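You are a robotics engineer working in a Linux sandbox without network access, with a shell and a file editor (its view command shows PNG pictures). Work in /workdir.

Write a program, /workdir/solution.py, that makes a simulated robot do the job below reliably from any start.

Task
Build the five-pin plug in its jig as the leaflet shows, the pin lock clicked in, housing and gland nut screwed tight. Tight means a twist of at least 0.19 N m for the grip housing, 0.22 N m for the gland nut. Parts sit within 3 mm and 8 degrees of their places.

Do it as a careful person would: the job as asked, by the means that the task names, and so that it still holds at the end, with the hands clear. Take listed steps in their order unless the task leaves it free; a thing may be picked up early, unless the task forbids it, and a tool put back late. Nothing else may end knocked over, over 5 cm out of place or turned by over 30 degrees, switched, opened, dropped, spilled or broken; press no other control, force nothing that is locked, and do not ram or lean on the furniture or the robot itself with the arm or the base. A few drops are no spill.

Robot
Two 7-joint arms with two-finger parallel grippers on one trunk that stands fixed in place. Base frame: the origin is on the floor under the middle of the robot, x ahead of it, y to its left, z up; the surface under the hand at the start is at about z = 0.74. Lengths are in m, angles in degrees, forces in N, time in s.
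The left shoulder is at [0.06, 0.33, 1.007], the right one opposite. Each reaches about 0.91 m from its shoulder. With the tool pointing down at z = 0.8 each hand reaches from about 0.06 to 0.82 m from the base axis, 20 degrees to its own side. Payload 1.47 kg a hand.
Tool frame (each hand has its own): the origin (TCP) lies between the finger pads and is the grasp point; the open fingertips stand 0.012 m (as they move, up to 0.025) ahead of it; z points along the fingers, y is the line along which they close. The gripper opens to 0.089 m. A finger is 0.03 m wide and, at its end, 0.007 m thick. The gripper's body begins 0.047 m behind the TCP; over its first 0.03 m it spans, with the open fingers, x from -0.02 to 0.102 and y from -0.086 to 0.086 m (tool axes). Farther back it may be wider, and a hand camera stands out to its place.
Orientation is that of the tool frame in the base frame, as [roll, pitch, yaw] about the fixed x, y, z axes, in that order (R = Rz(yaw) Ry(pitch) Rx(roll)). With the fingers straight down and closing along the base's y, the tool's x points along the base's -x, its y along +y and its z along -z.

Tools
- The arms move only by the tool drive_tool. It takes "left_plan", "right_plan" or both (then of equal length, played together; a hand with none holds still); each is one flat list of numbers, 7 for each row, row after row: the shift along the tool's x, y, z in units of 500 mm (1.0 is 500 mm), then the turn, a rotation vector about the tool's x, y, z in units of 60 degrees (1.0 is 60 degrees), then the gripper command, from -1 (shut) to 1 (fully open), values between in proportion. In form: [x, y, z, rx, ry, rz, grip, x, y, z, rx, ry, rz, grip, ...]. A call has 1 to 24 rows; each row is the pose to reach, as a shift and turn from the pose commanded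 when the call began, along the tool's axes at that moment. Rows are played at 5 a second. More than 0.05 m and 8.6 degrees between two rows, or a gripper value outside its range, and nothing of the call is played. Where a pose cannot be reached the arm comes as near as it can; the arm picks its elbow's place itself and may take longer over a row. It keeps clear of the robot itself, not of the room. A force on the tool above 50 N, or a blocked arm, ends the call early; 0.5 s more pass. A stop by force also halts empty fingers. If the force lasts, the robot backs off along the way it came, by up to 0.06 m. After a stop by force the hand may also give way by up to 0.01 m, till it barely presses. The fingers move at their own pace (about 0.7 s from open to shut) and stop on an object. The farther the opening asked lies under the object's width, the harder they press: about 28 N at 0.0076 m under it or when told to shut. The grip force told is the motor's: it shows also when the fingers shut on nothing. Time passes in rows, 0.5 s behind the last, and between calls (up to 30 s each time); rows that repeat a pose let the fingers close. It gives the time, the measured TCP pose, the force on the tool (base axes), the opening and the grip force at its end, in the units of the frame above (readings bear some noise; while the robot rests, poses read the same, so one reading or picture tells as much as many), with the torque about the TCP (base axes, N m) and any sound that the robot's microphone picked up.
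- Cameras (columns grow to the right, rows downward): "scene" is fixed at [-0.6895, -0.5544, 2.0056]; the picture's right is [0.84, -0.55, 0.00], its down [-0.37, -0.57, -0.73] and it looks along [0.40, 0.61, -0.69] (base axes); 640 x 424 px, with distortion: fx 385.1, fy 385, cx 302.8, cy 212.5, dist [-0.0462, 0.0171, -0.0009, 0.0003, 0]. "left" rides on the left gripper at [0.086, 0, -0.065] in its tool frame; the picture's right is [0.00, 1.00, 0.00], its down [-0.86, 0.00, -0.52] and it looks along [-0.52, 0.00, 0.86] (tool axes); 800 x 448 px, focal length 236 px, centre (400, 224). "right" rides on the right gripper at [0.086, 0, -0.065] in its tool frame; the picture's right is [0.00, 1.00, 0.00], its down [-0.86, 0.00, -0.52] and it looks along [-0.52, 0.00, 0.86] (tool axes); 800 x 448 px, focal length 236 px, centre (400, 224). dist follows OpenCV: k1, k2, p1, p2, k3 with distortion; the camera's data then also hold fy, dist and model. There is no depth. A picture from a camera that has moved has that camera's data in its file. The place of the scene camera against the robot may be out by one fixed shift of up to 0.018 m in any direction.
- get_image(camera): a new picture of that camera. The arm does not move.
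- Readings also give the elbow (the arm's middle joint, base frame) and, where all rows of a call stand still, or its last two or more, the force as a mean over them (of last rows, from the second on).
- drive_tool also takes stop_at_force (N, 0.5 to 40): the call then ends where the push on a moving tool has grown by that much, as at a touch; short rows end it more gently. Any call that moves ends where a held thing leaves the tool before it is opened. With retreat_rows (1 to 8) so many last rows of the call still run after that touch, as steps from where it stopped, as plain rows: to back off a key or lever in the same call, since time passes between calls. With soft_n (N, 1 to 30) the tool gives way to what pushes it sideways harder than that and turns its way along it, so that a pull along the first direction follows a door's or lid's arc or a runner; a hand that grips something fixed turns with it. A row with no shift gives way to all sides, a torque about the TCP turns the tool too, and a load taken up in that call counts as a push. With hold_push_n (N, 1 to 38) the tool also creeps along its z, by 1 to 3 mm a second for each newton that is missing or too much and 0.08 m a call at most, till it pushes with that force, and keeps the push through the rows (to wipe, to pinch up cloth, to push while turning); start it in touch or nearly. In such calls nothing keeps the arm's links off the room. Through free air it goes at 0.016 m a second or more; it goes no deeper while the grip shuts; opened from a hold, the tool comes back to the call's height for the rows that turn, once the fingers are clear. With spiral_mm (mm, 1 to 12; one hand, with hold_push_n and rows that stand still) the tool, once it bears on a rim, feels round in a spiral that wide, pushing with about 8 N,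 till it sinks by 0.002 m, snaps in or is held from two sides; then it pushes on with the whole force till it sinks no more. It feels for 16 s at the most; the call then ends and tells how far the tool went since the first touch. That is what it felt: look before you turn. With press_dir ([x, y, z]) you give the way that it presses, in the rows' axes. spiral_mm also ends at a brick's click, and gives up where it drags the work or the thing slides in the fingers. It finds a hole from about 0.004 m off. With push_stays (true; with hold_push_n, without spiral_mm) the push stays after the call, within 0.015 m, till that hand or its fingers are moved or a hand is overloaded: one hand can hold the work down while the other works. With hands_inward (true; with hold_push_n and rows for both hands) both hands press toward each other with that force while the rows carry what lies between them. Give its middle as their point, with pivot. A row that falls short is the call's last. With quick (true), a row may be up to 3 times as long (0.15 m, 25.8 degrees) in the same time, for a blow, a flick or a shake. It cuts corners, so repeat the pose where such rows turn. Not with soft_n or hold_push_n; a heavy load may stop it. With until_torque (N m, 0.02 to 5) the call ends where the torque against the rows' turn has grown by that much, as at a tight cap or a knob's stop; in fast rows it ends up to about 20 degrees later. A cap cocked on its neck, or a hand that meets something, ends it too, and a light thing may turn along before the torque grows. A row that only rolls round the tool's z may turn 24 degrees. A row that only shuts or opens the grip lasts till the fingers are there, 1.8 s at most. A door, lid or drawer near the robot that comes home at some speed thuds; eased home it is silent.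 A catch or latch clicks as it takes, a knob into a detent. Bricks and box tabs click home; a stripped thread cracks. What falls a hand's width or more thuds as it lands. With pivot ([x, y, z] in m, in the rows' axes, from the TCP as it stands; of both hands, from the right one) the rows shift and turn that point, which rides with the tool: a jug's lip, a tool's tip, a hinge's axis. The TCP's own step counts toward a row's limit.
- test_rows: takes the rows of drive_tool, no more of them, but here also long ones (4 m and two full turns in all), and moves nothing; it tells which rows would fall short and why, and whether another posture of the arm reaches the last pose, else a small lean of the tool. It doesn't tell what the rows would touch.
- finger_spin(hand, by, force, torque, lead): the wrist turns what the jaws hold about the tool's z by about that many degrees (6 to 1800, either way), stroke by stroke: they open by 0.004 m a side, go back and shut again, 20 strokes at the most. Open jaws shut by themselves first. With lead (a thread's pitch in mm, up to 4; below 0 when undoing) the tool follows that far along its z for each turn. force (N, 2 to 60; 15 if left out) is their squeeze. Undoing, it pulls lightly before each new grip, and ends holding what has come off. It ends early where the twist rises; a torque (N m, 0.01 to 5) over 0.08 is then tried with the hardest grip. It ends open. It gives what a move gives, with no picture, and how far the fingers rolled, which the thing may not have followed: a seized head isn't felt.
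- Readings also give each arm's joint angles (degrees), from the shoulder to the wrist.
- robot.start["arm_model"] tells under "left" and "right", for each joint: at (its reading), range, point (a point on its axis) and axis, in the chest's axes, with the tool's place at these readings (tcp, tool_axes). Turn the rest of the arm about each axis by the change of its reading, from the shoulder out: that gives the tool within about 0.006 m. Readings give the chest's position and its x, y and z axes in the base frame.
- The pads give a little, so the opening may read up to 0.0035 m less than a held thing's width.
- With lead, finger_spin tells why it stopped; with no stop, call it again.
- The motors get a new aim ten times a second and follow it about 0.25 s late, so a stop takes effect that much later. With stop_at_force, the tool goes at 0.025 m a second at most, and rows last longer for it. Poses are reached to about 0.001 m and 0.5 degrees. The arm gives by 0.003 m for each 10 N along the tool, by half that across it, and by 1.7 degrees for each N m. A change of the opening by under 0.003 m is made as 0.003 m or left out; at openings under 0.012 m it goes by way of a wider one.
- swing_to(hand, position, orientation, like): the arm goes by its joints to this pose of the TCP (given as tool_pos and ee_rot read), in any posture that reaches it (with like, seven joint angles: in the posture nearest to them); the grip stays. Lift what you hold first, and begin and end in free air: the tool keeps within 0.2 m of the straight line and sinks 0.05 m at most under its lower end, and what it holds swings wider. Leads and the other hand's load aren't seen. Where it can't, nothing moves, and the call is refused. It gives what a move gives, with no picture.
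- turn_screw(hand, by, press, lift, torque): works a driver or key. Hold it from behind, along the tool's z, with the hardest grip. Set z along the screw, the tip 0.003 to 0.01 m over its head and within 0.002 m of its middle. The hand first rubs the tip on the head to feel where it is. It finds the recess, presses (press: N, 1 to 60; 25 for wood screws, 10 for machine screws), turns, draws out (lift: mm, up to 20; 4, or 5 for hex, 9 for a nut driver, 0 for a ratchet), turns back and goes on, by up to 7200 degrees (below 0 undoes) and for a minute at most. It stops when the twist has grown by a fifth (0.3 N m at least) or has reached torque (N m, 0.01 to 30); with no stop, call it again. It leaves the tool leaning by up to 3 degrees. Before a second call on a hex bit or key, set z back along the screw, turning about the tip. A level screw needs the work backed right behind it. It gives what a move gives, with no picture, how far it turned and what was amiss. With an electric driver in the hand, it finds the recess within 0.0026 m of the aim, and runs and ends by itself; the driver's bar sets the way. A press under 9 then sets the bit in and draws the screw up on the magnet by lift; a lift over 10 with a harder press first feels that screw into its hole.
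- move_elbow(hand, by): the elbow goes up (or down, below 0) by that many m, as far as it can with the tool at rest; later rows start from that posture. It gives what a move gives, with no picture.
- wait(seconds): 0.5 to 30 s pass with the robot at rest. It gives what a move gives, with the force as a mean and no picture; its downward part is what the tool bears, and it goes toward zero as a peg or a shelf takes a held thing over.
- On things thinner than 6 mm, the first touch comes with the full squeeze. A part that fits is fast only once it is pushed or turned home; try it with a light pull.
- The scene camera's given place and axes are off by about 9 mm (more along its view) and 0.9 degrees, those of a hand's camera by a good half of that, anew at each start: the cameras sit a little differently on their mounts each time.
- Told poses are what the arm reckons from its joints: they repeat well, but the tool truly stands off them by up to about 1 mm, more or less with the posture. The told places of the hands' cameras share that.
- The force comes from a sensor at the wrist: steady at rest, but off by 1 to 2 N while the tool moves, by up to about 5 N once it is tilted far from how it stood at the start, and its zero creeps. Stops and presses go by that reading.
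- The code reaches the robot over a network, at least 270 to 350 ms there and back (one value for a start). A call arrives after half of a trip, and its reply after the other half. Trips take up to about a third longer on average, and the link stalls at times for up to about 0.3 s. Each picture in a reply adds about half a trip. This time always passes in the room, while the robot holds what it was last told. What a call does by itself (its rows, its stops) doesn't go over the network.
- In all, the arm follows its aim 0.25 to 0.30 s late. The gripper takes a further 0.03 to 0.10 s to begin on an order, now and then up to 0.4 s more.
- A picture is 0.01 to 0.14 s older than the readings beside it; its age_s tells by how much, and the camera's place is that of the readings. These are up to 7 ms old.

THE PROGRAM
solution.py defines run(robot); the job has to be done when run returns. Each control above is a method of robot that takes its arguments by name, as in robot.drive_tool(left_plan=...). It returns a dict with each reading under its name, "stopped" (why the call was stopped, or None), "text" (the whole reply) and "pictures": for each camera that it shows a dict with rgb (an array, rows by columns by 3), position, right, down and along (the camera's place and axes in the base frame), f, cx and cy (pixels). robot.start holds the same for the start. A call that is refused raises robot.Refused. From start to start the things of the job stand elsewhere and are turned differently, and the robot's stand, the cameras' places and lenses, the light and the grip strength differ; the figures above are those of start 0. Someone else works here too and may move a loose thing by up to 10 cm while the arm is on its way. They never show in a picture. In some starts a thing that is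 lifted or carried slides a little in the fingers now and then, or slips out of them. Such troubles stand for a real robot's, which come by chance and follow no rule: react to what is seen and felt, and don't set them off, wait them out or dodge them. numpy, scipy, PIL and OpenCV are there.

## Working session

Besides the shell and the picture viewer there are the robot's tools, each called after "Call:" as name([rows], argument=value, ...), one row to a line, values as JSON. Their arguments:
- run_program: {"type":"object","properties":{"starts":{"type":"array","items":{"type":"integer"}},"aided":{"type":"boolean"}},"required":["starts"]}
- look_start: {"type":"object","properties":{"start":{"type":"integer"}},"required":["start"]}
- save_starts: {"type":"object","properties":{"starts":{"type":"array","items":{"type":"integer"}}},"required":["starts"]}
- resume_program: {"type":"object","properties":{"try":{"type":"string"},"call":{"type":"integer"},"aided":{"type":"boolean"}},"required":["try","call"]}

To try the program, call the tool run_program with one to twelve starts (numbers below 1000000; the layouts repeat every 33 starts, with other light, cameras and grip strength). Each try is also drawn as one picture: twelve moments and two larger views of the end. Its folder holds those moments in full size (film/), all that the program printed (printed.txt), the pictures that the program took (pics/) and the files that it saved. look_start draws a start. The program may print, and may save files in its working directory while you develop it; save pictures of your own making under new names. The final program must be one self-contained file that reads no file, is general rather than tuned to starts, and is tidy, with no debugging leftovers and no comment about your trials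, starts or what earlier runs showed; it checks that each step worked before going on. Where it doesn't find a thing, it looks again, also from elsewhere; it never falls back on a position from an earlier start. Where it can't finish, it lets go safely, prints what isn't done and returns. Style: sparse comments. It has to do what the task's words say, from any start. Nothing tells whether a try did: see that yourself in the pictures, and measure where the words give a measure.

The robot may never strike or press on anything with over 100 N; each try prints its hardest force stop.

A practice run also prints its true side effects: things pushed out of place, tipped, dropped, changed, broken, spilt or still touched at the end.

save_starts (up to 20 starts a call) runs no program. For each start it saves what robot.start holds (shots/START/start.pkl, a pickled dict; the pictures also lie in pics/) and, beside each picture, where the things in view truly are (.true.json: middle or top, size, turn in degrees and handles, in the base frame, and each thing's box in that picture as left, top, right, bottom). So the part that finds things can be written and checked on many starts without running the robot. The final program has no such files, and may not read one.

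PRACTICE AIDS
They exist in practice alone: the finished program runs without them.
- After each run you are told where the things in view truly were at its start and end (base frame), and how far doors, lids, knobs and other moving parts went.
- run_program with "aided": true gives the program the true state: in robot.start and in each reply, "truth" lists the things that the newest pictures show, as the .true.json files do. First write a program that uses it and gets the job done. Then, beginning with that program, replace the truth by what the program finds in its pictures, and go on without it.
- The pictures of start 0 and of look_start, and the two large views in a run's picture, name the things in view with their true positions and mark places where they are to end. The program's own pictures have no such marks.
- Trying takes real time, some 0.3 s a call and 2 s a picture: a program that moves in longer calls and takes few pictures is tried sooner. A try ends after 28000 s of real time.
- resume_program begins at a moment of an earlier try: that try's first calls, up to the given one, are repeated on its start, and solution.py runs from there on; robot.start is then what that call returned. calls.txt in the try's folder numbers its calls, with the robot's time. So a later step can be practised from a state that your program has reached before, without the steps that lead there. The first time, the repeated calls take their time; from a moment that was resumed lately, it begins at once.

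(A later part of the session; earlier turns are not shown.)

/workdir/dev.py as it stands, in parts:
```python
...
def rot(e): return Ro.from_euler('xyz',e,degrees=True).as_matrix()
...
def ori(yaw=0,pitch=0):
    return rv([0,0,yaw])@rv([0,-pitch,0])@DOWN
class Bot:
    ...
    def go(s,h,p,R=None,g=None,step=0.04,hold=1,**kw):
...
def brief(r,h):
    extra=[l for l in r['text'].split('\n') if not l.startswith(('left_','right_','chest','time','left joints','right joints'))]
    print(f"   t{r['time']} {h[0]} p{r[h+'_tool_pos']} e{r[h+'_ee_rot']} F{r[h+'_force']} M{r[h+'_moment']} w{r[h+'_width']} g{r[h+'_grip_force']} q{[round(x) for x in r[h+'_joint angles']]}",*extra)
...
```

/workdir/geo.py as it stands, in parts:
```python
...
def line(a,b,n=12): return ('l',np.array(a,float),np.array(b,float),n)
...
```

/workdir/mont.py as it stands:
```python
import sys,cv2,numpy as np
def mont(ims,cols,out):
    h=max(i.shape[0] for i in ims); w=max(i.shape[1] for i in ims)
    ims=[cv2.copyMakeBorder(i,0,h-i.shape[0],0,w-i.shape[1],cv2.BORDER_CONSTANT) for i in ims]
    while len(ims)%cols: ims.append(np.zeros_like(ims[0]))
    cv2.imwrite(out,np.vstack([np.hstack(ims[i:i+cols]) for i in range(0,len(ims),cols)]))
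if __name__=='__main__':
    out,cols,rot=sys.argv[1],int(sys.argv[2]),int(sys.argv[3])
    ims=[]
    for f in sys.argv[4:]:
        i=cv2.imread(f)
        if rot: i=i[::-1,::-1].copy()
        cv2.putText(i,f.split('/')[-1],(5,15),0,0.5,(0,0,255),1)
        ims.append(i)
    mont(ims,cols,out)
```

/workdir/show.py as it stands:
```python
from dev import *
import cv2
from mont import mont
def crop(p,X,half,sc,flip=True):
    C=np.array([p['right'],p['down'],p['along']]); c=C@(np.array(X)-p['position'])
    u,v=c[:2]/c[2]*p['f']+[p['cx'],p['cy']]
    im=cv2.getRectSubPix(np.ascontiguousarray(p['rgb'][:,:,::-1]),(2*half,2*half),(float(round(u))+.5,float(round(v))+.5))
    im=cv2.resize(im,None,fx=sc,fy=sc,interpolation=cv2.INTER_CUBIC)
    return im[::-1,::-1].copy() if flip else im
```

```bash
cd /workdir; python - <<'EOF'
from dev import *
import json
for k in range(0,33):
    s=pickle.load(open(f'shots/{k}/start.pkl','rb'))
    o=[]
    for h in ('left','right'):
        p=s['pictures'][h]; R=rot(s[h+'_ee_rot']); C=np.array([p['right'],p['down'],p['along']])
        o.append((np.round(R.T@(p['position']-s[h+'_tool_pos'])*1e3,1),np.round((C@R)[2],3),p['f'],p['cx'],p['cy'],p.get('dist')))
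    if k<8: print(k,*o[0],*o[1],s['chest position'],s['chest axes'][0])
T={}
for k in range(33):
    d={}
    for c in ('left','right','scene'):
        for t in json.load(open(f'shots/{k}/pics/000_{c}.true.json'))['things']:
            if t['name']!='brass pin': d[t['name']]=t
    T[k]=d
    f=lambda n:(f"{d[n]['centre'][0]*1e3:4.0f},{d[n]['centre'][1]*1e3:4.0f}" if n in d else '        -')
    print(f'{k:2d}',*[n.split()[-1][:4]+' '+f(n) for n in ('green-banded earth pin','front shell','pin lock','grip housing','cord seal','clamp ring','gland nut','leaflet')],d.get('grip housing',{}).get('yaw'))
EOF
```

```text
0 [ 86.1  -0.6 -64.1] [-0.517 -0.002  0.856] 235.5 400.0 224.0 None [ 87.4  -0.3 -63.9] [-0.517 -0.001  0.856] 235.5 400.0 224.0 None [-0.0, 0.0, 1.0069] [1.0, -0.0002, 0.0]
1 [ 86.2   0.4 -64.2] [-0.516 -0.     0.856] 235.5 400.0 224.0 None [ 86.2   0.1 -63.7] [-0.517 -0.     0.856] 235.5 400.0 224.0 None [-0.0001, 0.0001, 1.007] [1.0, -0.0002, 0.0]
2 [ 86.8  -0.2 -64. ] [-0.518  0.     0.855] 235.5 400.0 224.0 None [ 86.9   1.1 -64.3] [-0.519 -0.     0.855] 235.5 400.0 224.0 None [0.0001, -0.0, 1.0069] [1.0, -0.0002, 0.0]
3 [ 85.7   0.3 -64.2] [-0.517 -0.001  0.856] 235.5 400.0 224.0 None [ 85.7  -1.  -64. ] [-0.517 -0.001  0.856] 235.5 400.0 224.0 None [0.0002, -0.0002, 1.007] [1.0, -0.0002, 0.0]
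4 [ 86.9   0.1 -64.1] [-0.517  0.     0.856] 235.5 400.0 224.0 None [ 86.4   1.1 -64. ] [-0.518  0.     0.856] 235.5 400.0 224.0 None [0.0001, -0.0, 1.007] [1.0, -0.0002, 0.0]
5 [ 86.2  -0.4 -64. ] [-0.517  0.002  0.856] 235.5 400.0 224.0 None [ 87.3  -0.9 -64.1] [-0.516  0.001  0.856] 235.5 400.0 224.0 None [-0.0001, -0.0, 1.0071] [1.0, -0.0002, 0.0]
6 [ 86.6   0.1 -64.3] [-0.518 -0.001  0.856] 235.5 400.0 224.0 None [ 85.5   0.7 -64.1] [-0.517 -0.001  0.856] 235.5 400.0 224.0 None [0.0002, 0.0001, 1.0069] [1.0, -0.0002, 0.0]
7 [ 86.7  -0.2 -64.2] [-0.518  0.001  0.856] 235.5 400.0 224.0 None [ 86.1   0.9 -63.7] [-0.517  0.002  0.856] 235.5 400.0 224.0 None [-0.0001, 0.0001, 1.007] [1.0, -0.0002, 0.0]
 0 pin  700, 310 shel  486, 105 lock  758,-209 hous  496,-200 seal  571,-288 ring  811,-118 nut  626,-130 leaf         - -85.0
 1 pin  700, 210 shel  734,  49 lock  667,-264 hous  421,-283 seal  759,-334 ring  432, -60 nut  617, 135 leaf         - -163.0
 2 pin  700, 260 shel  490, 266 lock  595,-211 hous  678, -62 seal  528,  14 ring  519,-122 nut  719,  80 leaf         - 21.0
 3 pin  700, 110 shel  812, 220 lock  563,-339 hous  749,-148 seal  602,-249 ring  645,-433 nut  753, -26 leaf  913,-159 69.0
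 4 pin  700, 160 shel  791, 277 lock  752,  -7 hous  729,-107 seal  709,-396 ring  527,-337 nut  685,-333 leaf         - 115.0
 5 pin  700, 210 shel  575, 182 lock  703,-109 hous  585,-141 seal  696,  71 ring  629,-324 nut  672,-218 leaf         - 178.0
 6 pin  750, 260 shel  782, -70 lock  538, -80 hous  698,-214 seal  657, -88 ring  629,-272 nut  644, 207 leaf         - 95.0
 7 pin  700, 210 shel  601,-158 lock  538, 133 hous  733, -59 seal  576,-407 ring  756,-274 nut  752,  99 leaf         - -105.0
 8 pin  700, 110 shel  480, -52 lock  481,-437 hous  592,-270 seal  659,   9 ring  506,-150 nut  756,-197 leaf         - 111.0
 9 pin  700, 160 shel  509,  94 lock  719,-319 hous  675,-460 seal  505,-403 ring  549,-230 nut  750,  17 leaf  916, -57 -20.0
10 pin  700, 210 shel  499,  43 lock  731,  47 hous  844,-336 seal  734,-269 ring  609,-220 nut  653,-122 leaf         - -164.0
11 pin  700, 210 shel  749,  92 lock  418,-138 hous  636,-214 seal  748,-230 ring  521,-118 nut  763,-145 leaf         - -146.0
12 pin  700, 210 shel  533, 228 lock  470,-195 hous  698,-324 seal  543,-248 ring  583,-386 nut  560,-132 leaf         - 23.0
13 pin  700, 160 shel  471, -12 lock  586, 156 hous  738,-277 seal  769,  52 ring  741,-426 nut  594,-227 leaf         - 3.0
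14 pin  700, 210 shel  811, 292 lock  485, -82 hous  739,-169 seal  613,-273 ring  755,-301 nut  591,-209 leaf         - 108.0
15 pin  750, 210 shel  523,  15 lock  606,-242 hous  780,  47 seal  682, 109 ring  629, -91 nut  696,-348 leaf         - 71.0
16 pin  700, 210 shel  516, 105 lock  732, -41 hous  598,-175 seal  500,-121 ring  558, -22 nut  504,-180 leaf         - 120.0
17 pin  700, 260 shel  535, 274 lock  465, -52 hous  642,-199 seal  568, -73 ring  594,-305 nut  726,  28 leaf         - 49.0
18 pin  700, 310 shel  539, 250 lock  643, 230 hous  645, -74 seal  466,-137 ring  528,   5 nut  551,-310 leaf         - -107.0
19 pin  700, 210 shel  600, 139 lock  485,-253 hous  666,-250 seal  502, -55 ring  409,-321 nut  643,-126 leaf         - 166.0
20 pin  700, 210 shel  534, 125 lock  591,-123 hous  718,-242 seal  414,-231 ring  494, -16 nut  593,-247 leaf         - -76.0
21 pin  700, 110 shel  651, 274 lock  699,-318 hous  516,-191 seal  521,-304 ring  575,-329 nut  449, -32 leaf         - 101.0
22 pin  700, 210 shel  511, 121 lock  559,-312 hous  827,-325 seal  508, -77 ring  658,-177 nut  489,-184 leaf         - 139.0
23 pin  700, 210 shel  599, 213 lock  753,   8 hous  649,-205 seal  387, -64 ring  660,-318 nut  737,-107 leaf         - -155.0
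24 pin  750, 260 shel  672, 441 lock  563, -94 hous  779, -53 seal  684,-157 ring  787,-155 nut  508,  25 leaf         - -108.0
25 pin  700, 260 shel  541, 320 lock  536, -70 hous  739, -21 seal  397,-154 ring  556,-169 nut  743,-173 leaf         - 132.0
26 pin  700, 160 shel  484,  64 lock  572,-245 hous  706,-406 seal  721,-242 ring  448,-139 nut  730, -66 leaf         - -161.0
27 pin  700, 310 shel  744, 468 lock  751, 126 hous  631,-109 seal  740,-180 ring  748,  27 nut  492,-199 leaf         - 132.0
28 pin  750, 210 shel  854, 293 lock  703,-215 hous  479,-288 seal  580,  12 ring  763,-100 nut  572,  75 leaf         - 47.0
29 pin  700, 160 shel  627, 245 lock  735,-157 hous  726,-458 seal  759,-247 ring  649,-285 nut  612,-418 leaf         - -4.0
30 pin  750, 160 shel  588, 203 lock  720,-277 hous  793, -77 seal  576, -59 ring  725,-189 nut  713,-347 leaf         - 98.0
31 pin  700, 210 shel  646,-113 lock  421, 142 hous  677,-357 seal  604,-278 ring  509,  39 nut  740, -12 leaf         - 160.0
32 pin  700, 110 shel  531,-130 lock  502,-301 hous  673,-341 seal  770,-315 ring  703,-448 nut  674,-232 leaf         - 41.0
```

```bash
cd /workdir; python - <<'EOF'
from show import *
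L=pickle.load(open('runs/004_start0/log.pkl','rb'))
print([(i,p['tag'],p['hand']) for i,p in enumerate(L)])
ims=[]
for i,p in enumerate(L):
    if p['tag']=='pins' and len(ims)<4: ims.append(crop(p,[0.7,0.31,0.79],160,2))
mont(ims,2,'v/m.png')
EOF
```

```text
[(0, 'over', 'left'), (1, 'jig', 'left'), (2, 'jig', 'left'), (3, 'jig', 'left'), (4, 'jig', 'left'), (5, 'jig', 'left'), (6, 'jig', 'left'), (7, 'jig', 'left'), (8, 'jig', 'left'), (9, 'jig', 'left'), (10, 'shell', 'left'), (11, 'shell', 'left'), (12, 'shell', 'left'), (13, 'shell', 'left'), (14, 'shell', 'left'), (15, 'shell', 'left'), (16, 'shell', 'left'), (17, 'shell', 'left'), (18, 'pins', 'left'), (19, 'pins', 'left'), (20, 'pins', 'left'), (21, 'pins', 'left'), (22, 'pins', 'left'), (23, 'pins', 'left'), (24, 'pins', 'left'), (25, 'housing', 'right'), (26, 'housing', 'right'), (27, 'housing', 'right'), (28, 'housing', 'right'), (29, 'housing', 'right'), (30, 'housing', 'right'), (31, 'housing', 'right'), (32, 'housing', 'right'), (33, 'housing', 'right'), (34, 'seal', 'right'), (35, 'seal', 'right'), (36, 'seal', 'right'), (37, 'nut', 'right'), (38, 'nut', 'right'), (39, 'nut', 'right'), (40, 'nut', 'right'), (41, 'lock', 'right'), (42, 'lock', 'right'), (43, 'lock', 'right'), (44, 'ring', 'right'), (45, 'ring', 'right'), (46, 'fing', 'right'), (47, 'fing', 'right'), (48, 'fing', 'right'), (49, 'fing', 'right'), (50, 'fing', 'right')]
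```

View /workdir/v/m.png

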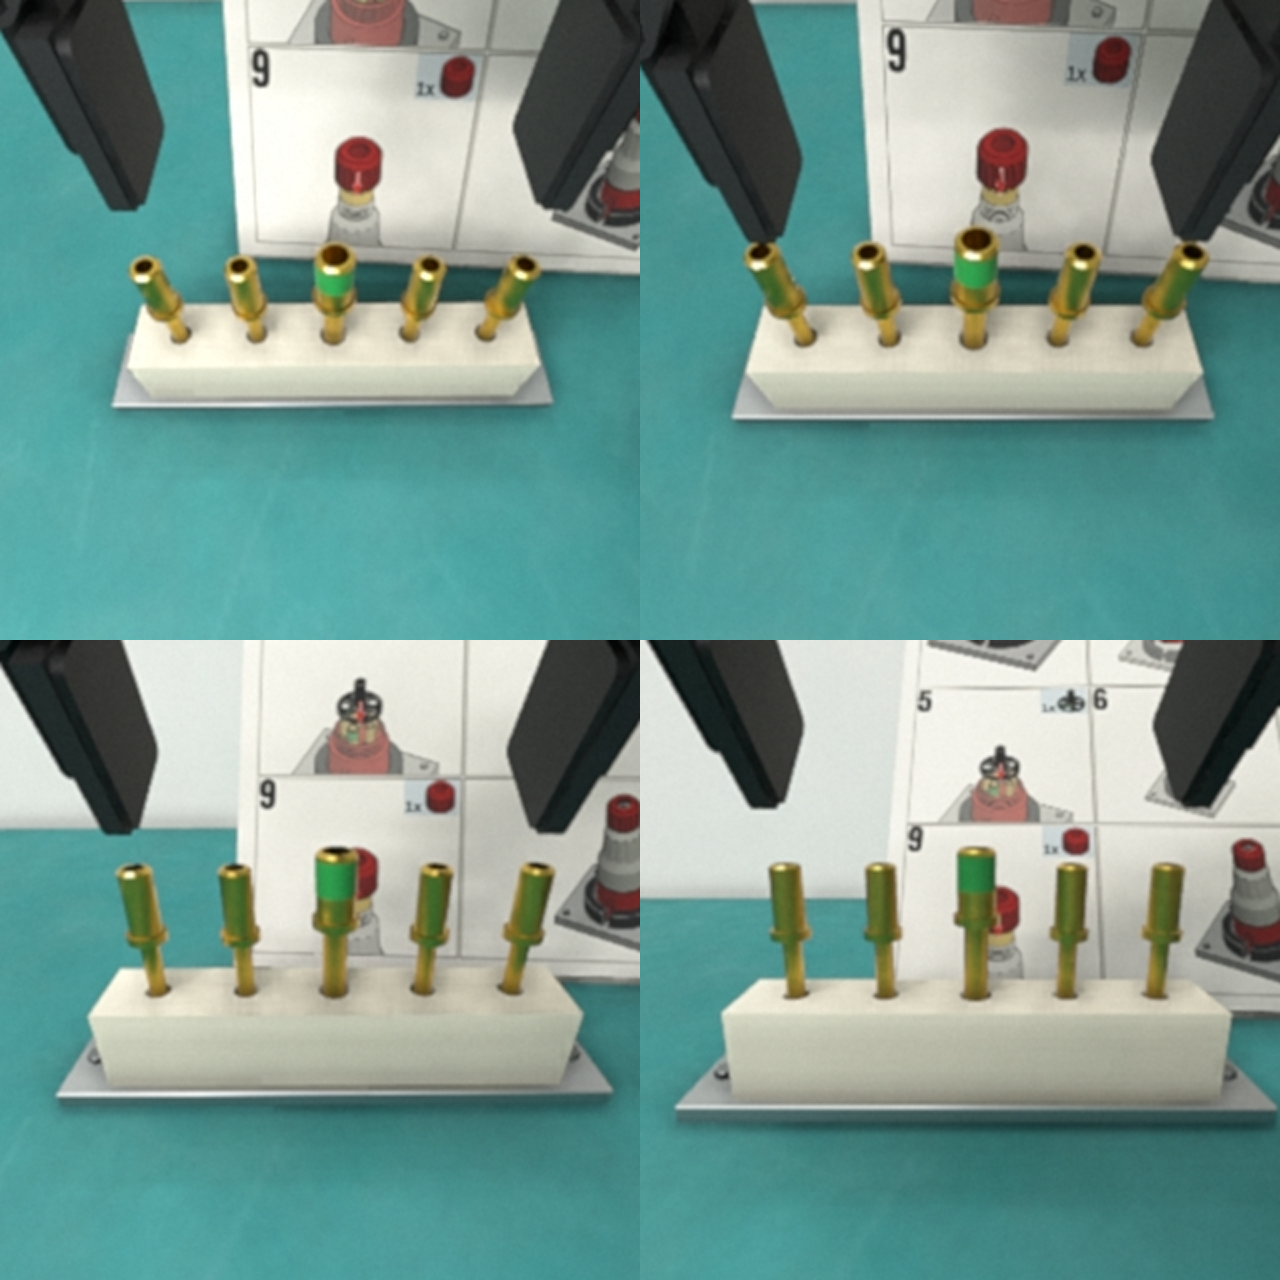

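```bash
mkdir -p /workdir/src; cd /workdir/src; cat > a_geometry.py <<'EOF'
"""Builds the five-pin plug in its jig. Lengths are in mm, angles in degrees, forces in N.

A "way" is a tool pose (x, y, z, yaw, pitch) whose fingers close along a level line.
A part's frame has its origin at the foot, z along the axis and x toward the rib or green mark.
"""
import heapq
import itertools

import cv2
import numpy as np
from scipy.spatial.transform import Rotation

TABLE = 740.0
UP = np.array([0, 0, 1.0])


class Trouble(Exception):
    pass


# ---------------------------------------------------------------- geometry

def turn(x=0.0, y=0.0, z=0.0):
    return Rotation.from_rotvec([x, y, z], degrees=True).as_matrix()


def frame(axes=np.eye(3), origin=(0, 0, 0)):
    pose = np.eye(4)
    pose[:3, :3], pose[:3, 3] = axes, origin
    return pose


def apply(pose, points):
    return points @ pose[:3, :3].T + pose[:3, 3]


def unapply(pose, points):
    return (points - pose[:3, 3]) @ pose[:3, :3]


def unit(v):
    return v / np.maximum(np.linalg.norm(v, axis=-1, keepdims=True), 1e-9)


def wrap(angle):
    return (angle + 180) % 360 - 180


def bearing(v):
    return np.degrees(np.arctan2(v[..., 1], v[..., 0]))


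def heading(angle):
    a = np.radians(angle)
    return np.stack([np.cos(a), np.sin(a), 0 * a], -1)


def tilt_of(pose):
    return np.degrees(np.arccos(np.clip(pose[2, 2], -1, 1)))


def tool_axes(yaw, pitch):
    """At yaw 0 the camera is on the robot's side; a positive pitch points the fingers away from it."""
    ahead, a = heading(np.asarray(yaw, float)), np.radians(np.asarray(pitch, float))[..., None]
    x, z = -np.cos(a) * ahead - np.sin(a) * UP, np.sin(a) * ahead - np.cos(a) * UP
    return np.stack([x, np.cross(z, x), z], -1)


def tool_frame(way):
    return frame(tool_axes(way[3], way[4]), way[:3])


def raised(way, height):
    return way + np.multiply.outer(height, [0, 0, 1.0, 0, 0])


def between(a, b, step, swing):
    """Ways from a to b, without a."""
    count = max(np.linalg.norm((b - a)[:3]) / step, np.linalg.norm((b - a)[3:]) / swing)
    return np.linspace(a, b, int(count) + 2)[1:]


def box_distance(points, low, high):
    gap = np.maximum(np.subtract(low, points), points - high)
    return np.linalg.norm(np.maximum(gap, 0), axis=-1) + np.minimum(gap.max(-1), 0)


def box_points(low, high, step):
    ticks = [np.linspace(a, b, int(abs(b - a) / step) + 2) for a, b in zip(low, high)]
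    points = np.stack(np.meshgrid(*ticks), -1).reshape(-1, 3)
    return points[((points == low) | (points == high)).any(1)]


def circle(radius, z, count=24, centre=(0, 0, 0)):
    return radius * heading((np.arange(count) + 0.5) * 360 / count) + z * UP + centre


# ---------------------------------------------------------------- the hand

def fingertip(opening):
    """How far the fingertips stand ahead of the TCP."""
    return float(np.interp(opening, [22, 45, 67, 89], [24.5, 22.5, 18.5, 12.2]))


def finger_boxes(opening):
    tip, y = fingertip(opening), opening / 2
    knuckle, level = np.interp(opening, [0, 44, 89], [52, 72, 86]), np.interp(opening, [0, 44, 89], [-34, -42, -47])
    boxes = [((-15, y, tip - 5), (15, y + 8, tip)), ((-15, y, tip - 45), (15, y + 14, tip - 5)),
             ((-8, y, level), (8, (y + 14 + knuckle) / 2, tip - 42)), ((-8, y, -90), (8, knuckle, level))]
    return boxes + [((a[0], -b[1], a[2]), (b[0], -a[1], b[2])) for a, b in boxes]


HAND_BOXES = [((-20, -52, -85), (20, 52, -43)), ((-38, -48, -190), (38, 48, -85)),
              ((-58, -16, -118), (-38, 16, -82)), ((80, -22, -100), (110, 22, -60)),
              ((38, -16, -130), (95, 16, -88))]
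BODY_POINTS = np.vstack([box_points(*box, 22) for box in HAND_BOXES] + [circle(65, z, 10) for z in (-195, -240, -285)])


def hand_points(opening):
    return np.vstack([box_points(*box, 8 if box[1][0] > 10 else 18) for box in finger_boxes(opening)] + [BODY_POINTS])
EOF
cat > /workdir/hook.py <<'EOF'
import pickle, numpy as np
class Spy:
    """wraps robot: logs replies and pictures"""
    def __init__(s,robot):
        s._r=robot; s.start=robot.start; s.Refused=robot.Refused; s.last=robot.start; s.log=[]; s.tag=''; s.truth={}
    def __getattr__(s,name):
        f=getattr(s._r,name)
        def call(**kw):
            r=f(**kw)
            if 'left_tool_pos' in r: s.last=r
            if name=='get_image':
                h=kw['camera']
                s.log.append(dict(tag=s.tag,side=h,pic=r['pictures'][h],state={k:v for k,v in s.last.items() if k not in('pictures','arm_model')},truth=r.get('truth')))
            return r
        return call
    def save(s): pickle.dump(dict(start={k:v for k,v in s.start.items() if k!='pictures'},log=s.log),open('log.pkl','wb'))
EOF
cd /workdir; cat > solution.py <<'EOF'
import sys; sys.path.insert(0,'/workdir')
from dev import *
from hook import Spy
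def run(robot):
    robot=Spy(robot); b=Bot(robot)
    for h,s in (('left',1),('right',-1)):
        b.r=robot.swing_to(hand=h,position=[0.36,s*0.58,1.05],orientation=[180,0,s*40],like=[-s*0-40,0,0,110,0,70,0]); brief(b.r,h)
    for h,s in (('left',1),('right',-1)):
        for x,y in ((0.40,0.36),(0.60,0.36),(0.60,0.10),(0.40,0.10)):
            b.go(h,[x,s*y,1.03],ori(-180,-25)); robot.tag='survey'; robot.get_image(camera=h); brief(b.r,h)
        b.go(h,[0.36,s*0.58,1.05],ori(-180+s*40))
    print(b.r.keys())
    r=robot.test_rows(right_plan=[0,0,0.2,0,0,0,1, -1.0,0,0.2,0,0,0,1]); print(r)
    r=robot.test_rows(right_plan=[0,0,0.1,0,0,0,1]); print(r)
    robot.save()
EOF
```

```text
(no output)
```

Call:
run_program(starts=[0], aided=true)

```text
start 0: the program ran to its end; ended at 38 s after 22 calls; force stops 0; side effects: none; picture: runs/013_start0/film.png
truly, at the start (base frame, m): front shell middle [0.486, 0.105, 0.774], turned -165.0 degrees; brass pin middle [0.7, 0.37, 0.783], turned -90.0 degrees; brass pin middle [0.7, 0.34, 0.783], turned -90.0 degrees; green-banded earth pin middle [0.7, 0.31, 0.785], turned -90.0 degrees; brass pin middle [0.7, 0.28, 0.783], turned -90.0 degrees; brass pin middle [0.7, 0.25, 0.783], turned -90.0 degrees; cord seal middle [0.571, -0.288, 0.75], turned -40.0 degrees; clamp ring middle [0.811, -0.118, 0.747], turned -174.0 degrees; pin lock middle [0.758, -0.209, 0.76], turned -27.0 degrees; grip housing middle [0.496, -0.2, 0.766], turned -85.0 degrees; gland nut middle [0.626, -0.13, 0.756], turned -93.0 degrees
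truly, at the end (base frame, m): front shell middle [0.486, 0.105, 0.774], turned -165.0 degrees; brass pin middle [0.7, 0.37, 0.783], turned -90.0 degrees; brass pin middle [0.7, 0.34, 0.783], turned -90.0 degrees; green-banded earth pin middle [0.7, 0.31, 0.785], turned -90.0 degrees; brass pin middle [0.7, 0.28, 0.783], turned -90.0 degrees; brass pin middle [0.7, 0.25, 0.783], turned -90.0 degrees; cord seal middle [0.571, -0.288, 0.75], turned -40.0 degrees; clamp ring middle [0.811, -0.118, 0.747], turned -174.0 degrees; pin lock middle [0.758, -0.209, 0.76], turned -27.0 degrees; grip housing middle [0.496, -0.2, 0.766], turned -85.0 degrees; gland nut middle [0.626, -0.13, 0.756], turned -93.0 degrees; scrap tray middle [0.64, -0.58, 0.755], turned -90.0 degrees
n', 'centre': [0.7, 0.25, 0.783], 'size': [0.013, 0.013, 0.074], 'yaw': -90.0, 'tilt': 0, 'foot_top_z': [0.746, 0.82]}, {'name': 'cord seal', 'centre': [0.571, -0.288, 0.75], 'size': [0.024, 0.024, 0.021], 'yaw': -40.0, 'tilt': 0, 'foot_top_z': [0.74, 0.761]}, {'name': 'pin lock', 'centre': [0.758, -0.209, 0.76], 'size': [0.048, 0.048, 0.039], 'yaw': -27.0, 'tilt': 0, 'foot_top_z': [0.74, 0.779]}, {'name': 'grip housing', 'centre': [0.496, -0.2, 0.766], 'size': [0.061, 0.061, 0.105], 'yaw': -85.0, 'tilt': 99, 'foot_top_z': [0.728, 0.805]}, {'name': 'gland nut', 'centre': [0.626, -0.13, 0.756], 'size': [0.042, 0.042, 0.032], 'yaw': -93.0, 'tilt': 0, 'foot_top_z': [0.74, 0.772]}, {'name': 'scrap tray', 'centre': [0.64, -0.58, 0.755], 'size': [0.15, 0.12, 0.03], 'yaw': -90.0, 'tilt': 0, 'foot_top_z': [0.74, 0.77]}], 'pictures': {}}
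{'stopped': None, 'text': 'every row is in reach', 'every row is in reach': '', 'truth': [{'name': 'front shell', 'centre': [0.486, 0.105, 0.774], 'size': [0.063, 0.067, 0.068], 'yaw': -165.0, 'tilt': 0, 'foot_top_z': [0.74, 0.808]}, {'name': 'brass pin', 'centre': [0.7, 0.37, 0.783], 'size': [0.013, 0.013, 0.074], 'yaw': -90.0, 'tilt': 0, 'foot_top_z': [0.746, 0.82]}, {'name': 'brass pin', 'centre': [0.7, 0.34, 0.783], 'size': [0.013, 0.013, 0.074], 'yaw': -90.0, 'tilt': 0, 'foot_top_z': [0.746, 0.82]}, {'name': 'green-banded earth pin', 'centre': [0.7, 0.31, 0.785], 'size': [0.015, 0.015, 0.079], 'yaw': -90.0, 'tilt': 0, 'foot_top_z': [0.746, 0.825]}, {'name': 'brass pin', 'centre': [0.7, 0.28, 0.783], 'size': [0.013, 0.013, 0.074], 'yaw': -90.0, 'tilt': 0, 'foot_top_z': [0.746, 0.82]}, {'name': 'brass pin', 'centre': [0.7, 0.25, 0.783], 'size': [0.013, 0.013, 0.074], 'yaw': -90.0, 'tilt': 0, 'foot_top_z': [0.746, 0.82]}, {'name': 'cord seal', 'centre': [0.571, -0.288, 0.75], 'size': [0.024, 0.024, 0.021], 'yaw': -40.0, 'tilt': 0, 'foot_top_z': [0.74, 0.761]}, {'name': 'pin lock', 'centre': [0.758, -0.209, 0.76], 'size': [0.048, 0.048, 0.039], 'yaw': -27.0, 'tilt': 0, 'foot_top_z': [0.74, 0.779]}, {'name': 'grip housing', 'centre': [0.496, -0.2, 0.766], 'size': [0.061, 0.061, 0.105], 'yaw': -85.0, 'tilt': 99, 'foot_top_z': [0.728, 0.805]}, {'name': 'gland nut', 'centre': [0.626, -0.13, 0.756], 'size': [0.042, 0.042, 0.032], 'yaw': -93.0, 'tilt': 0, 'foot_top_z': [0.74, 0.772]}, {'name': 'scrap tray', 'centre': [0.64, -0.58, 0.755], 'size': [0.15, 0.12, 0.03], 'yaw': -90.0, 'tilt': 0, 'foot_top_z': [0.74, 0.77]}], 'pictures': {}}
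```

```bash
cd /workdir; cut -c1-420 runs/013_start0/printed.txt; python mont.py v/m.png 2 0 runs/013_start0/pics/0{0[1-9],[12]?}_*.png
```

```text
   t3.5 l p[0.3599, 0.5804, 1.0502] e[-180.0, 0.0, 40.0] F[0.1, 0.0, 0.0] M[0.0, 0.01, 0.0] w0.0887 g0.1 q[-37, -17, -2, 121, -1, 76, 1]
   t7.5 r p[0.36, -0.5809, 1.0498] e[-179.9, -0.1, -40.3] F[0.1, 0.0, -0.4] M[-0.01, 0.02, 0.0] w0.0887 g0.2 q[-39, -17, -1, 121, 0, 76, 1]
   t9.8 l p[0.3998, 0.3593, 1.0299] e[-179.9, -24.7, 0.1] F[0.1, -0.1, 0.0] M[0.02, 0.01, 0.0] w0.0887 g0.0 q[-16, -48, 8, 154, 13, 50, -15]
   t12.7 l p[0.6002, 0.3593, 1.03] e[179.7, -25.0, -0.2] F[-0.2, 0.1, 0.0] M[-0.02, -0.03, -0.01] w0.0887 g0.1 q[-18, -5, 14, 121, 5, 39, -7]
   t15.6 l p[0.6002, 0.1001, 1.0304] e[-179.7, -25.2, 0.1] F[0.3, 0.0, -0.2] M[-0.01, 0.02, -0.01] w0.0887 g0.2 q[-3, 6, 31, 108, -20, 46, 38]
   t18.4 l p[0.4, 0.1013, 1.0299] e[179.9, -25.2, -0.2] F[-0.1, 0.1, 0.0] M[0.0, -0.01, -0.02] w0.0887 g0.1 q[5, -33, 31, 141, 4, 47, 33]
   t24.9 r p[0.3995, -0.3596, 1.03] e[-179.9, -24.8, -0.1] F[-0.5, -0.2, -0.9] M[0.02, -0.12, 0.01] w0.0887 g0.0 q[-17, -48, 8, 154, 14, 50, -16]
   t27.7 r p[0.6004, -0.3596, 1.03] e[-179.8, -24.7, -0.2] F[-0.3, -0.3, -1.1] M[0.02, -0.11, 0.0] w0.0887 g0.1 q[-20, -5, 16, 121, 5, 39, -7]
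   t30.7 r p[0.5986, -0.0998, 1.0294] e[179.8, -25.2, 0.4] F[-0.5, -0.4, -0.8] M[0.05, -0.12, 0.03] w0.0887 g0.1 q[-5, 6, 32, 109, -20, 45, 38]
   t33.3 r p[0.3999, -0.1008, 1.0297] e[179.8, -25.2, 0.3] F[-0.7, -0.3, -1.3] M[0.04, -0.16, 0.01] w0.0887 g0.0 q[4, -33, 32, 141, 4, 47, 33]
short right [ 0.36 -0.58  1.05] [ 0.3577 -0.5801  1.0483] None
dict_keys(['stopped', 'text', 'time', 'left_tool_pos', 'left_ee_rot', 'left_force', 'left_moment', 'left_width', 'left_grip_force', 'left_joint angles', 'left_elbow', 'right_tool_pos', 'right_ee_rot', 'right_force', 'right_moment', 'right_width', 'right_grip_force', 'right_joint angles', 'right_elbow', "right joints allow a turn about the tool's z of", 'chest position', 'chest axes', 'truth', 'pictures'])
{'stopped': None, 'text': "right hand would fall short: row 2 (row 2: the arm would meet the robot's body; short by 0.236 m and 0.0 degrees; no clear posture reaches the last pose from here; it does with the tool turned by [-19.0, -23.0, 0.0] degrees about the base axes)", 'right hand would fall short': "row 2 (row 2: the arm would meet the robot's body; short by 0.236 m and 0.0 degrees; no clear posture reaches the 
{'stopped': None, 'text': 'every row is in reach', 'every row is in reach': '', 'truth': [{'name': 'front shell', 'centre': [0.486, 0.105, 0.774], 'size': [0.063, 0.067, 0.068], 'yaw': -165.0, 'tilt': 0, 'foot_top_z': [0.74, 0.808]}, {'name': 'brass pin', 'centre': [0.7, 0.37, 0.783], 'size': [0.013, 0.013, 0.074], 'yaw': -90.0, 'tilt': 0, 'foot_top_z': [0.746, 0.82]}, {'name': 'brass pin', 'centre': [0.7, 0.34, 0.78
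```

View /workdir/v/m.png

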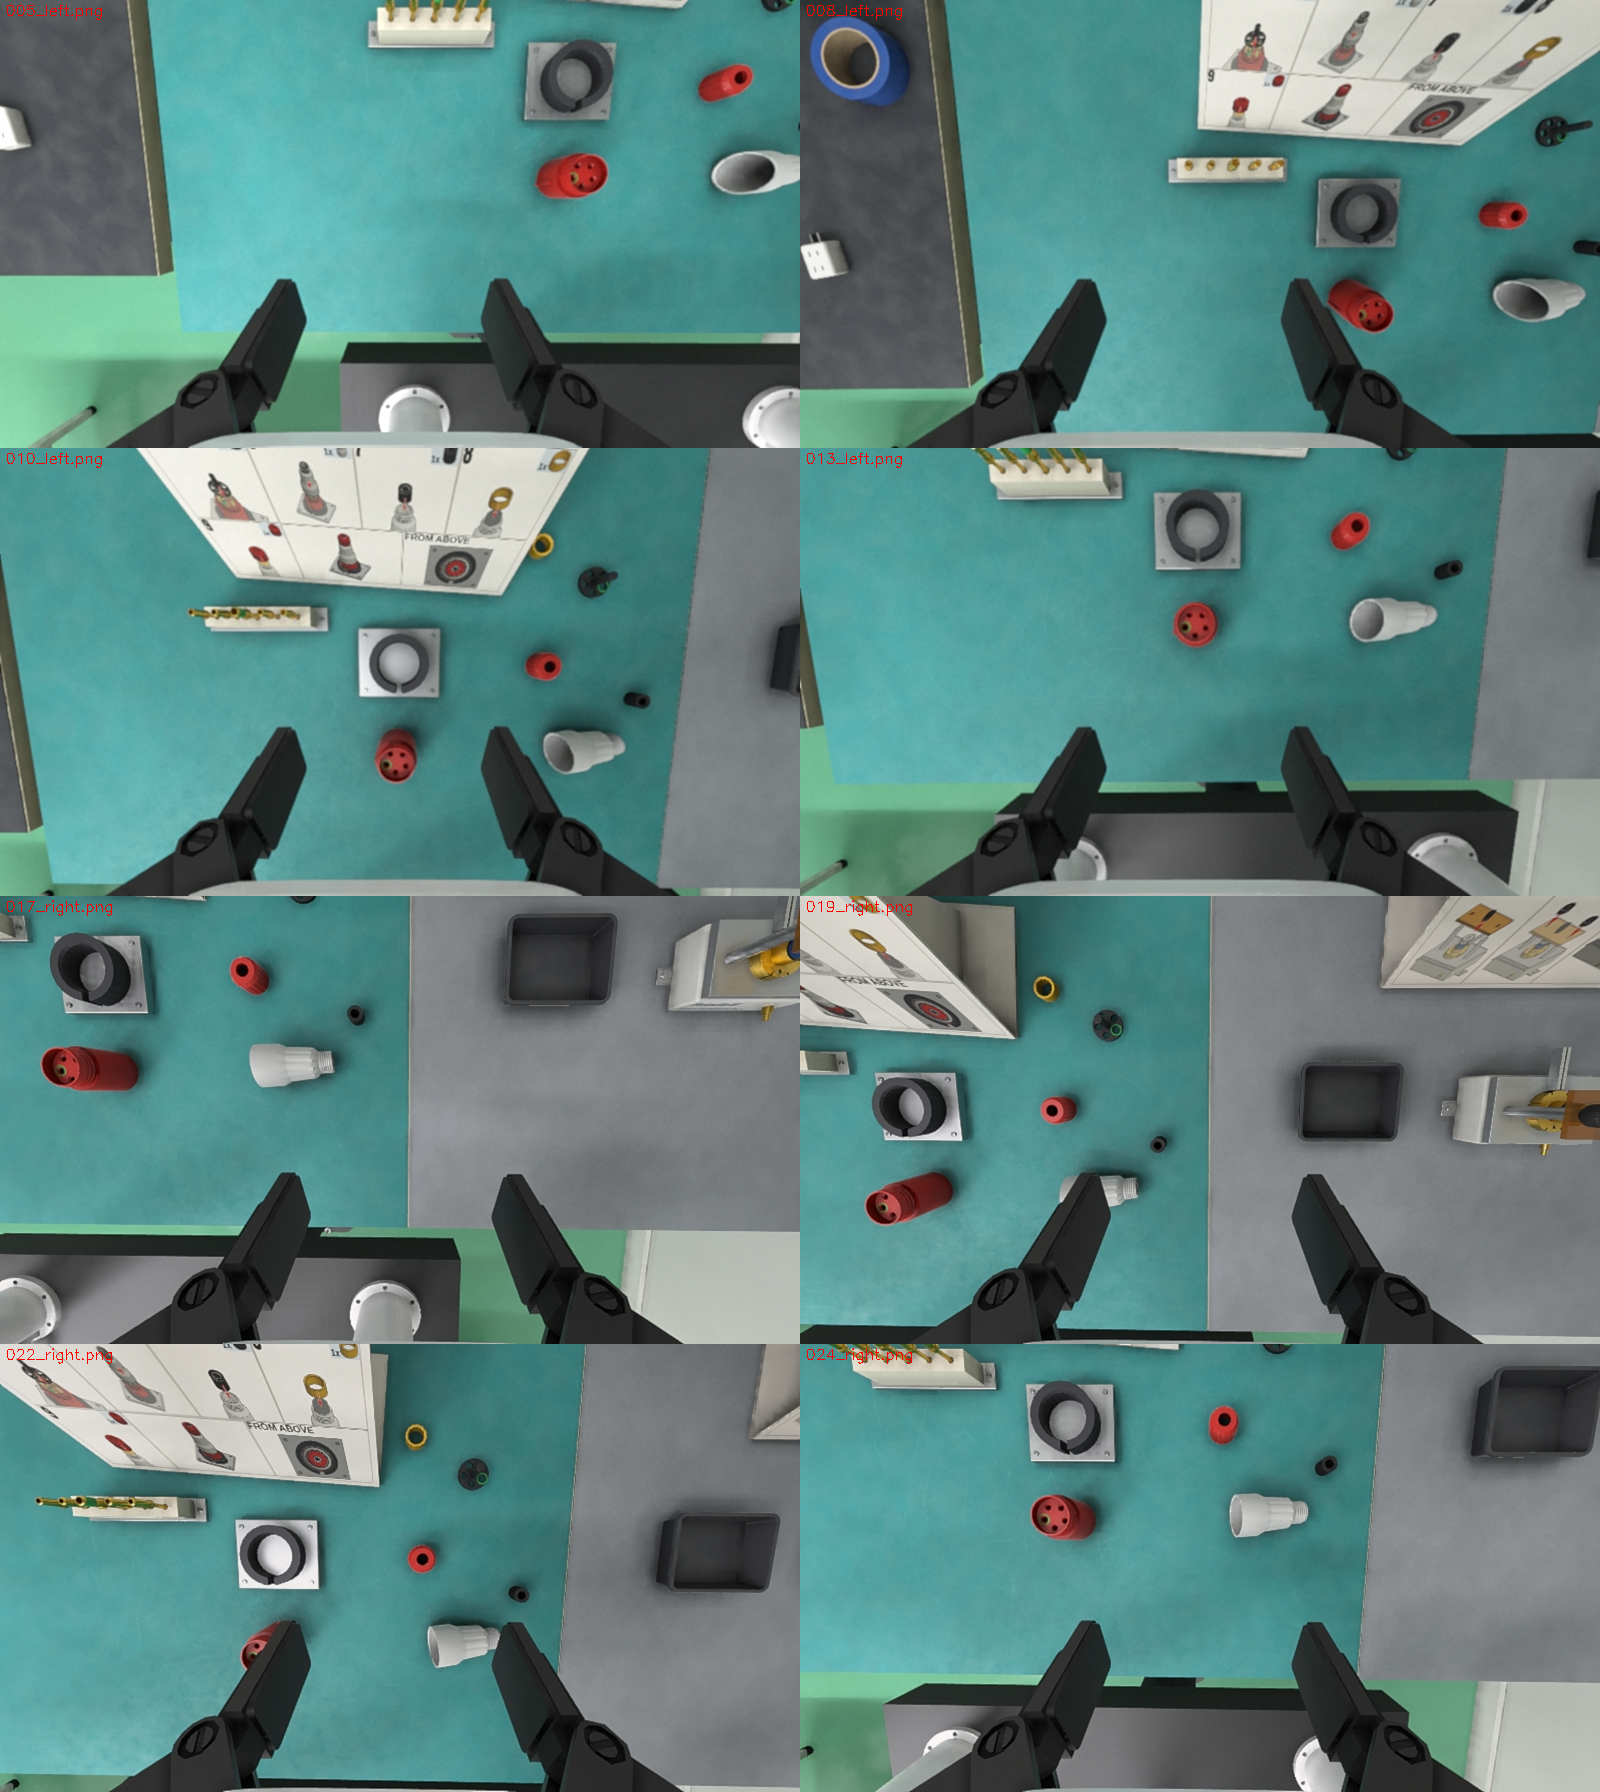

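```bash
cd /workdir; cat > solution.py <<'EOF'
import sys; sys.path.insert(0,'/workdir')
from dev import *
from hook import Spy
def run(robot):
    robot=Spy(robot); b=Bot(robot)
    for h,s in (('left',1),('right',-1)):
        b.r=robot.swing_to(hand=h,position=[0.36,s*0.58,1.05],orientation=[180,0,s*40],like=[-40,0,0,110,0,70,0])
    for h,s in (('left',1),('right',-1)):
        for x,y in ((0.44,0.36),(0.62,0.36),(0.62,0.10),(0.44,0.10)):
            b.go(h,[x,s*y,1.03],ori(-180,-25)); robot.tag='survey'; robot.get_image(camera=h)
        b.go(h,[0.36,s*0.58,1.05],ori(-180+s*40))
    robot.save()
    print('.'*3000)
EOF
```

```text
(no output)
```

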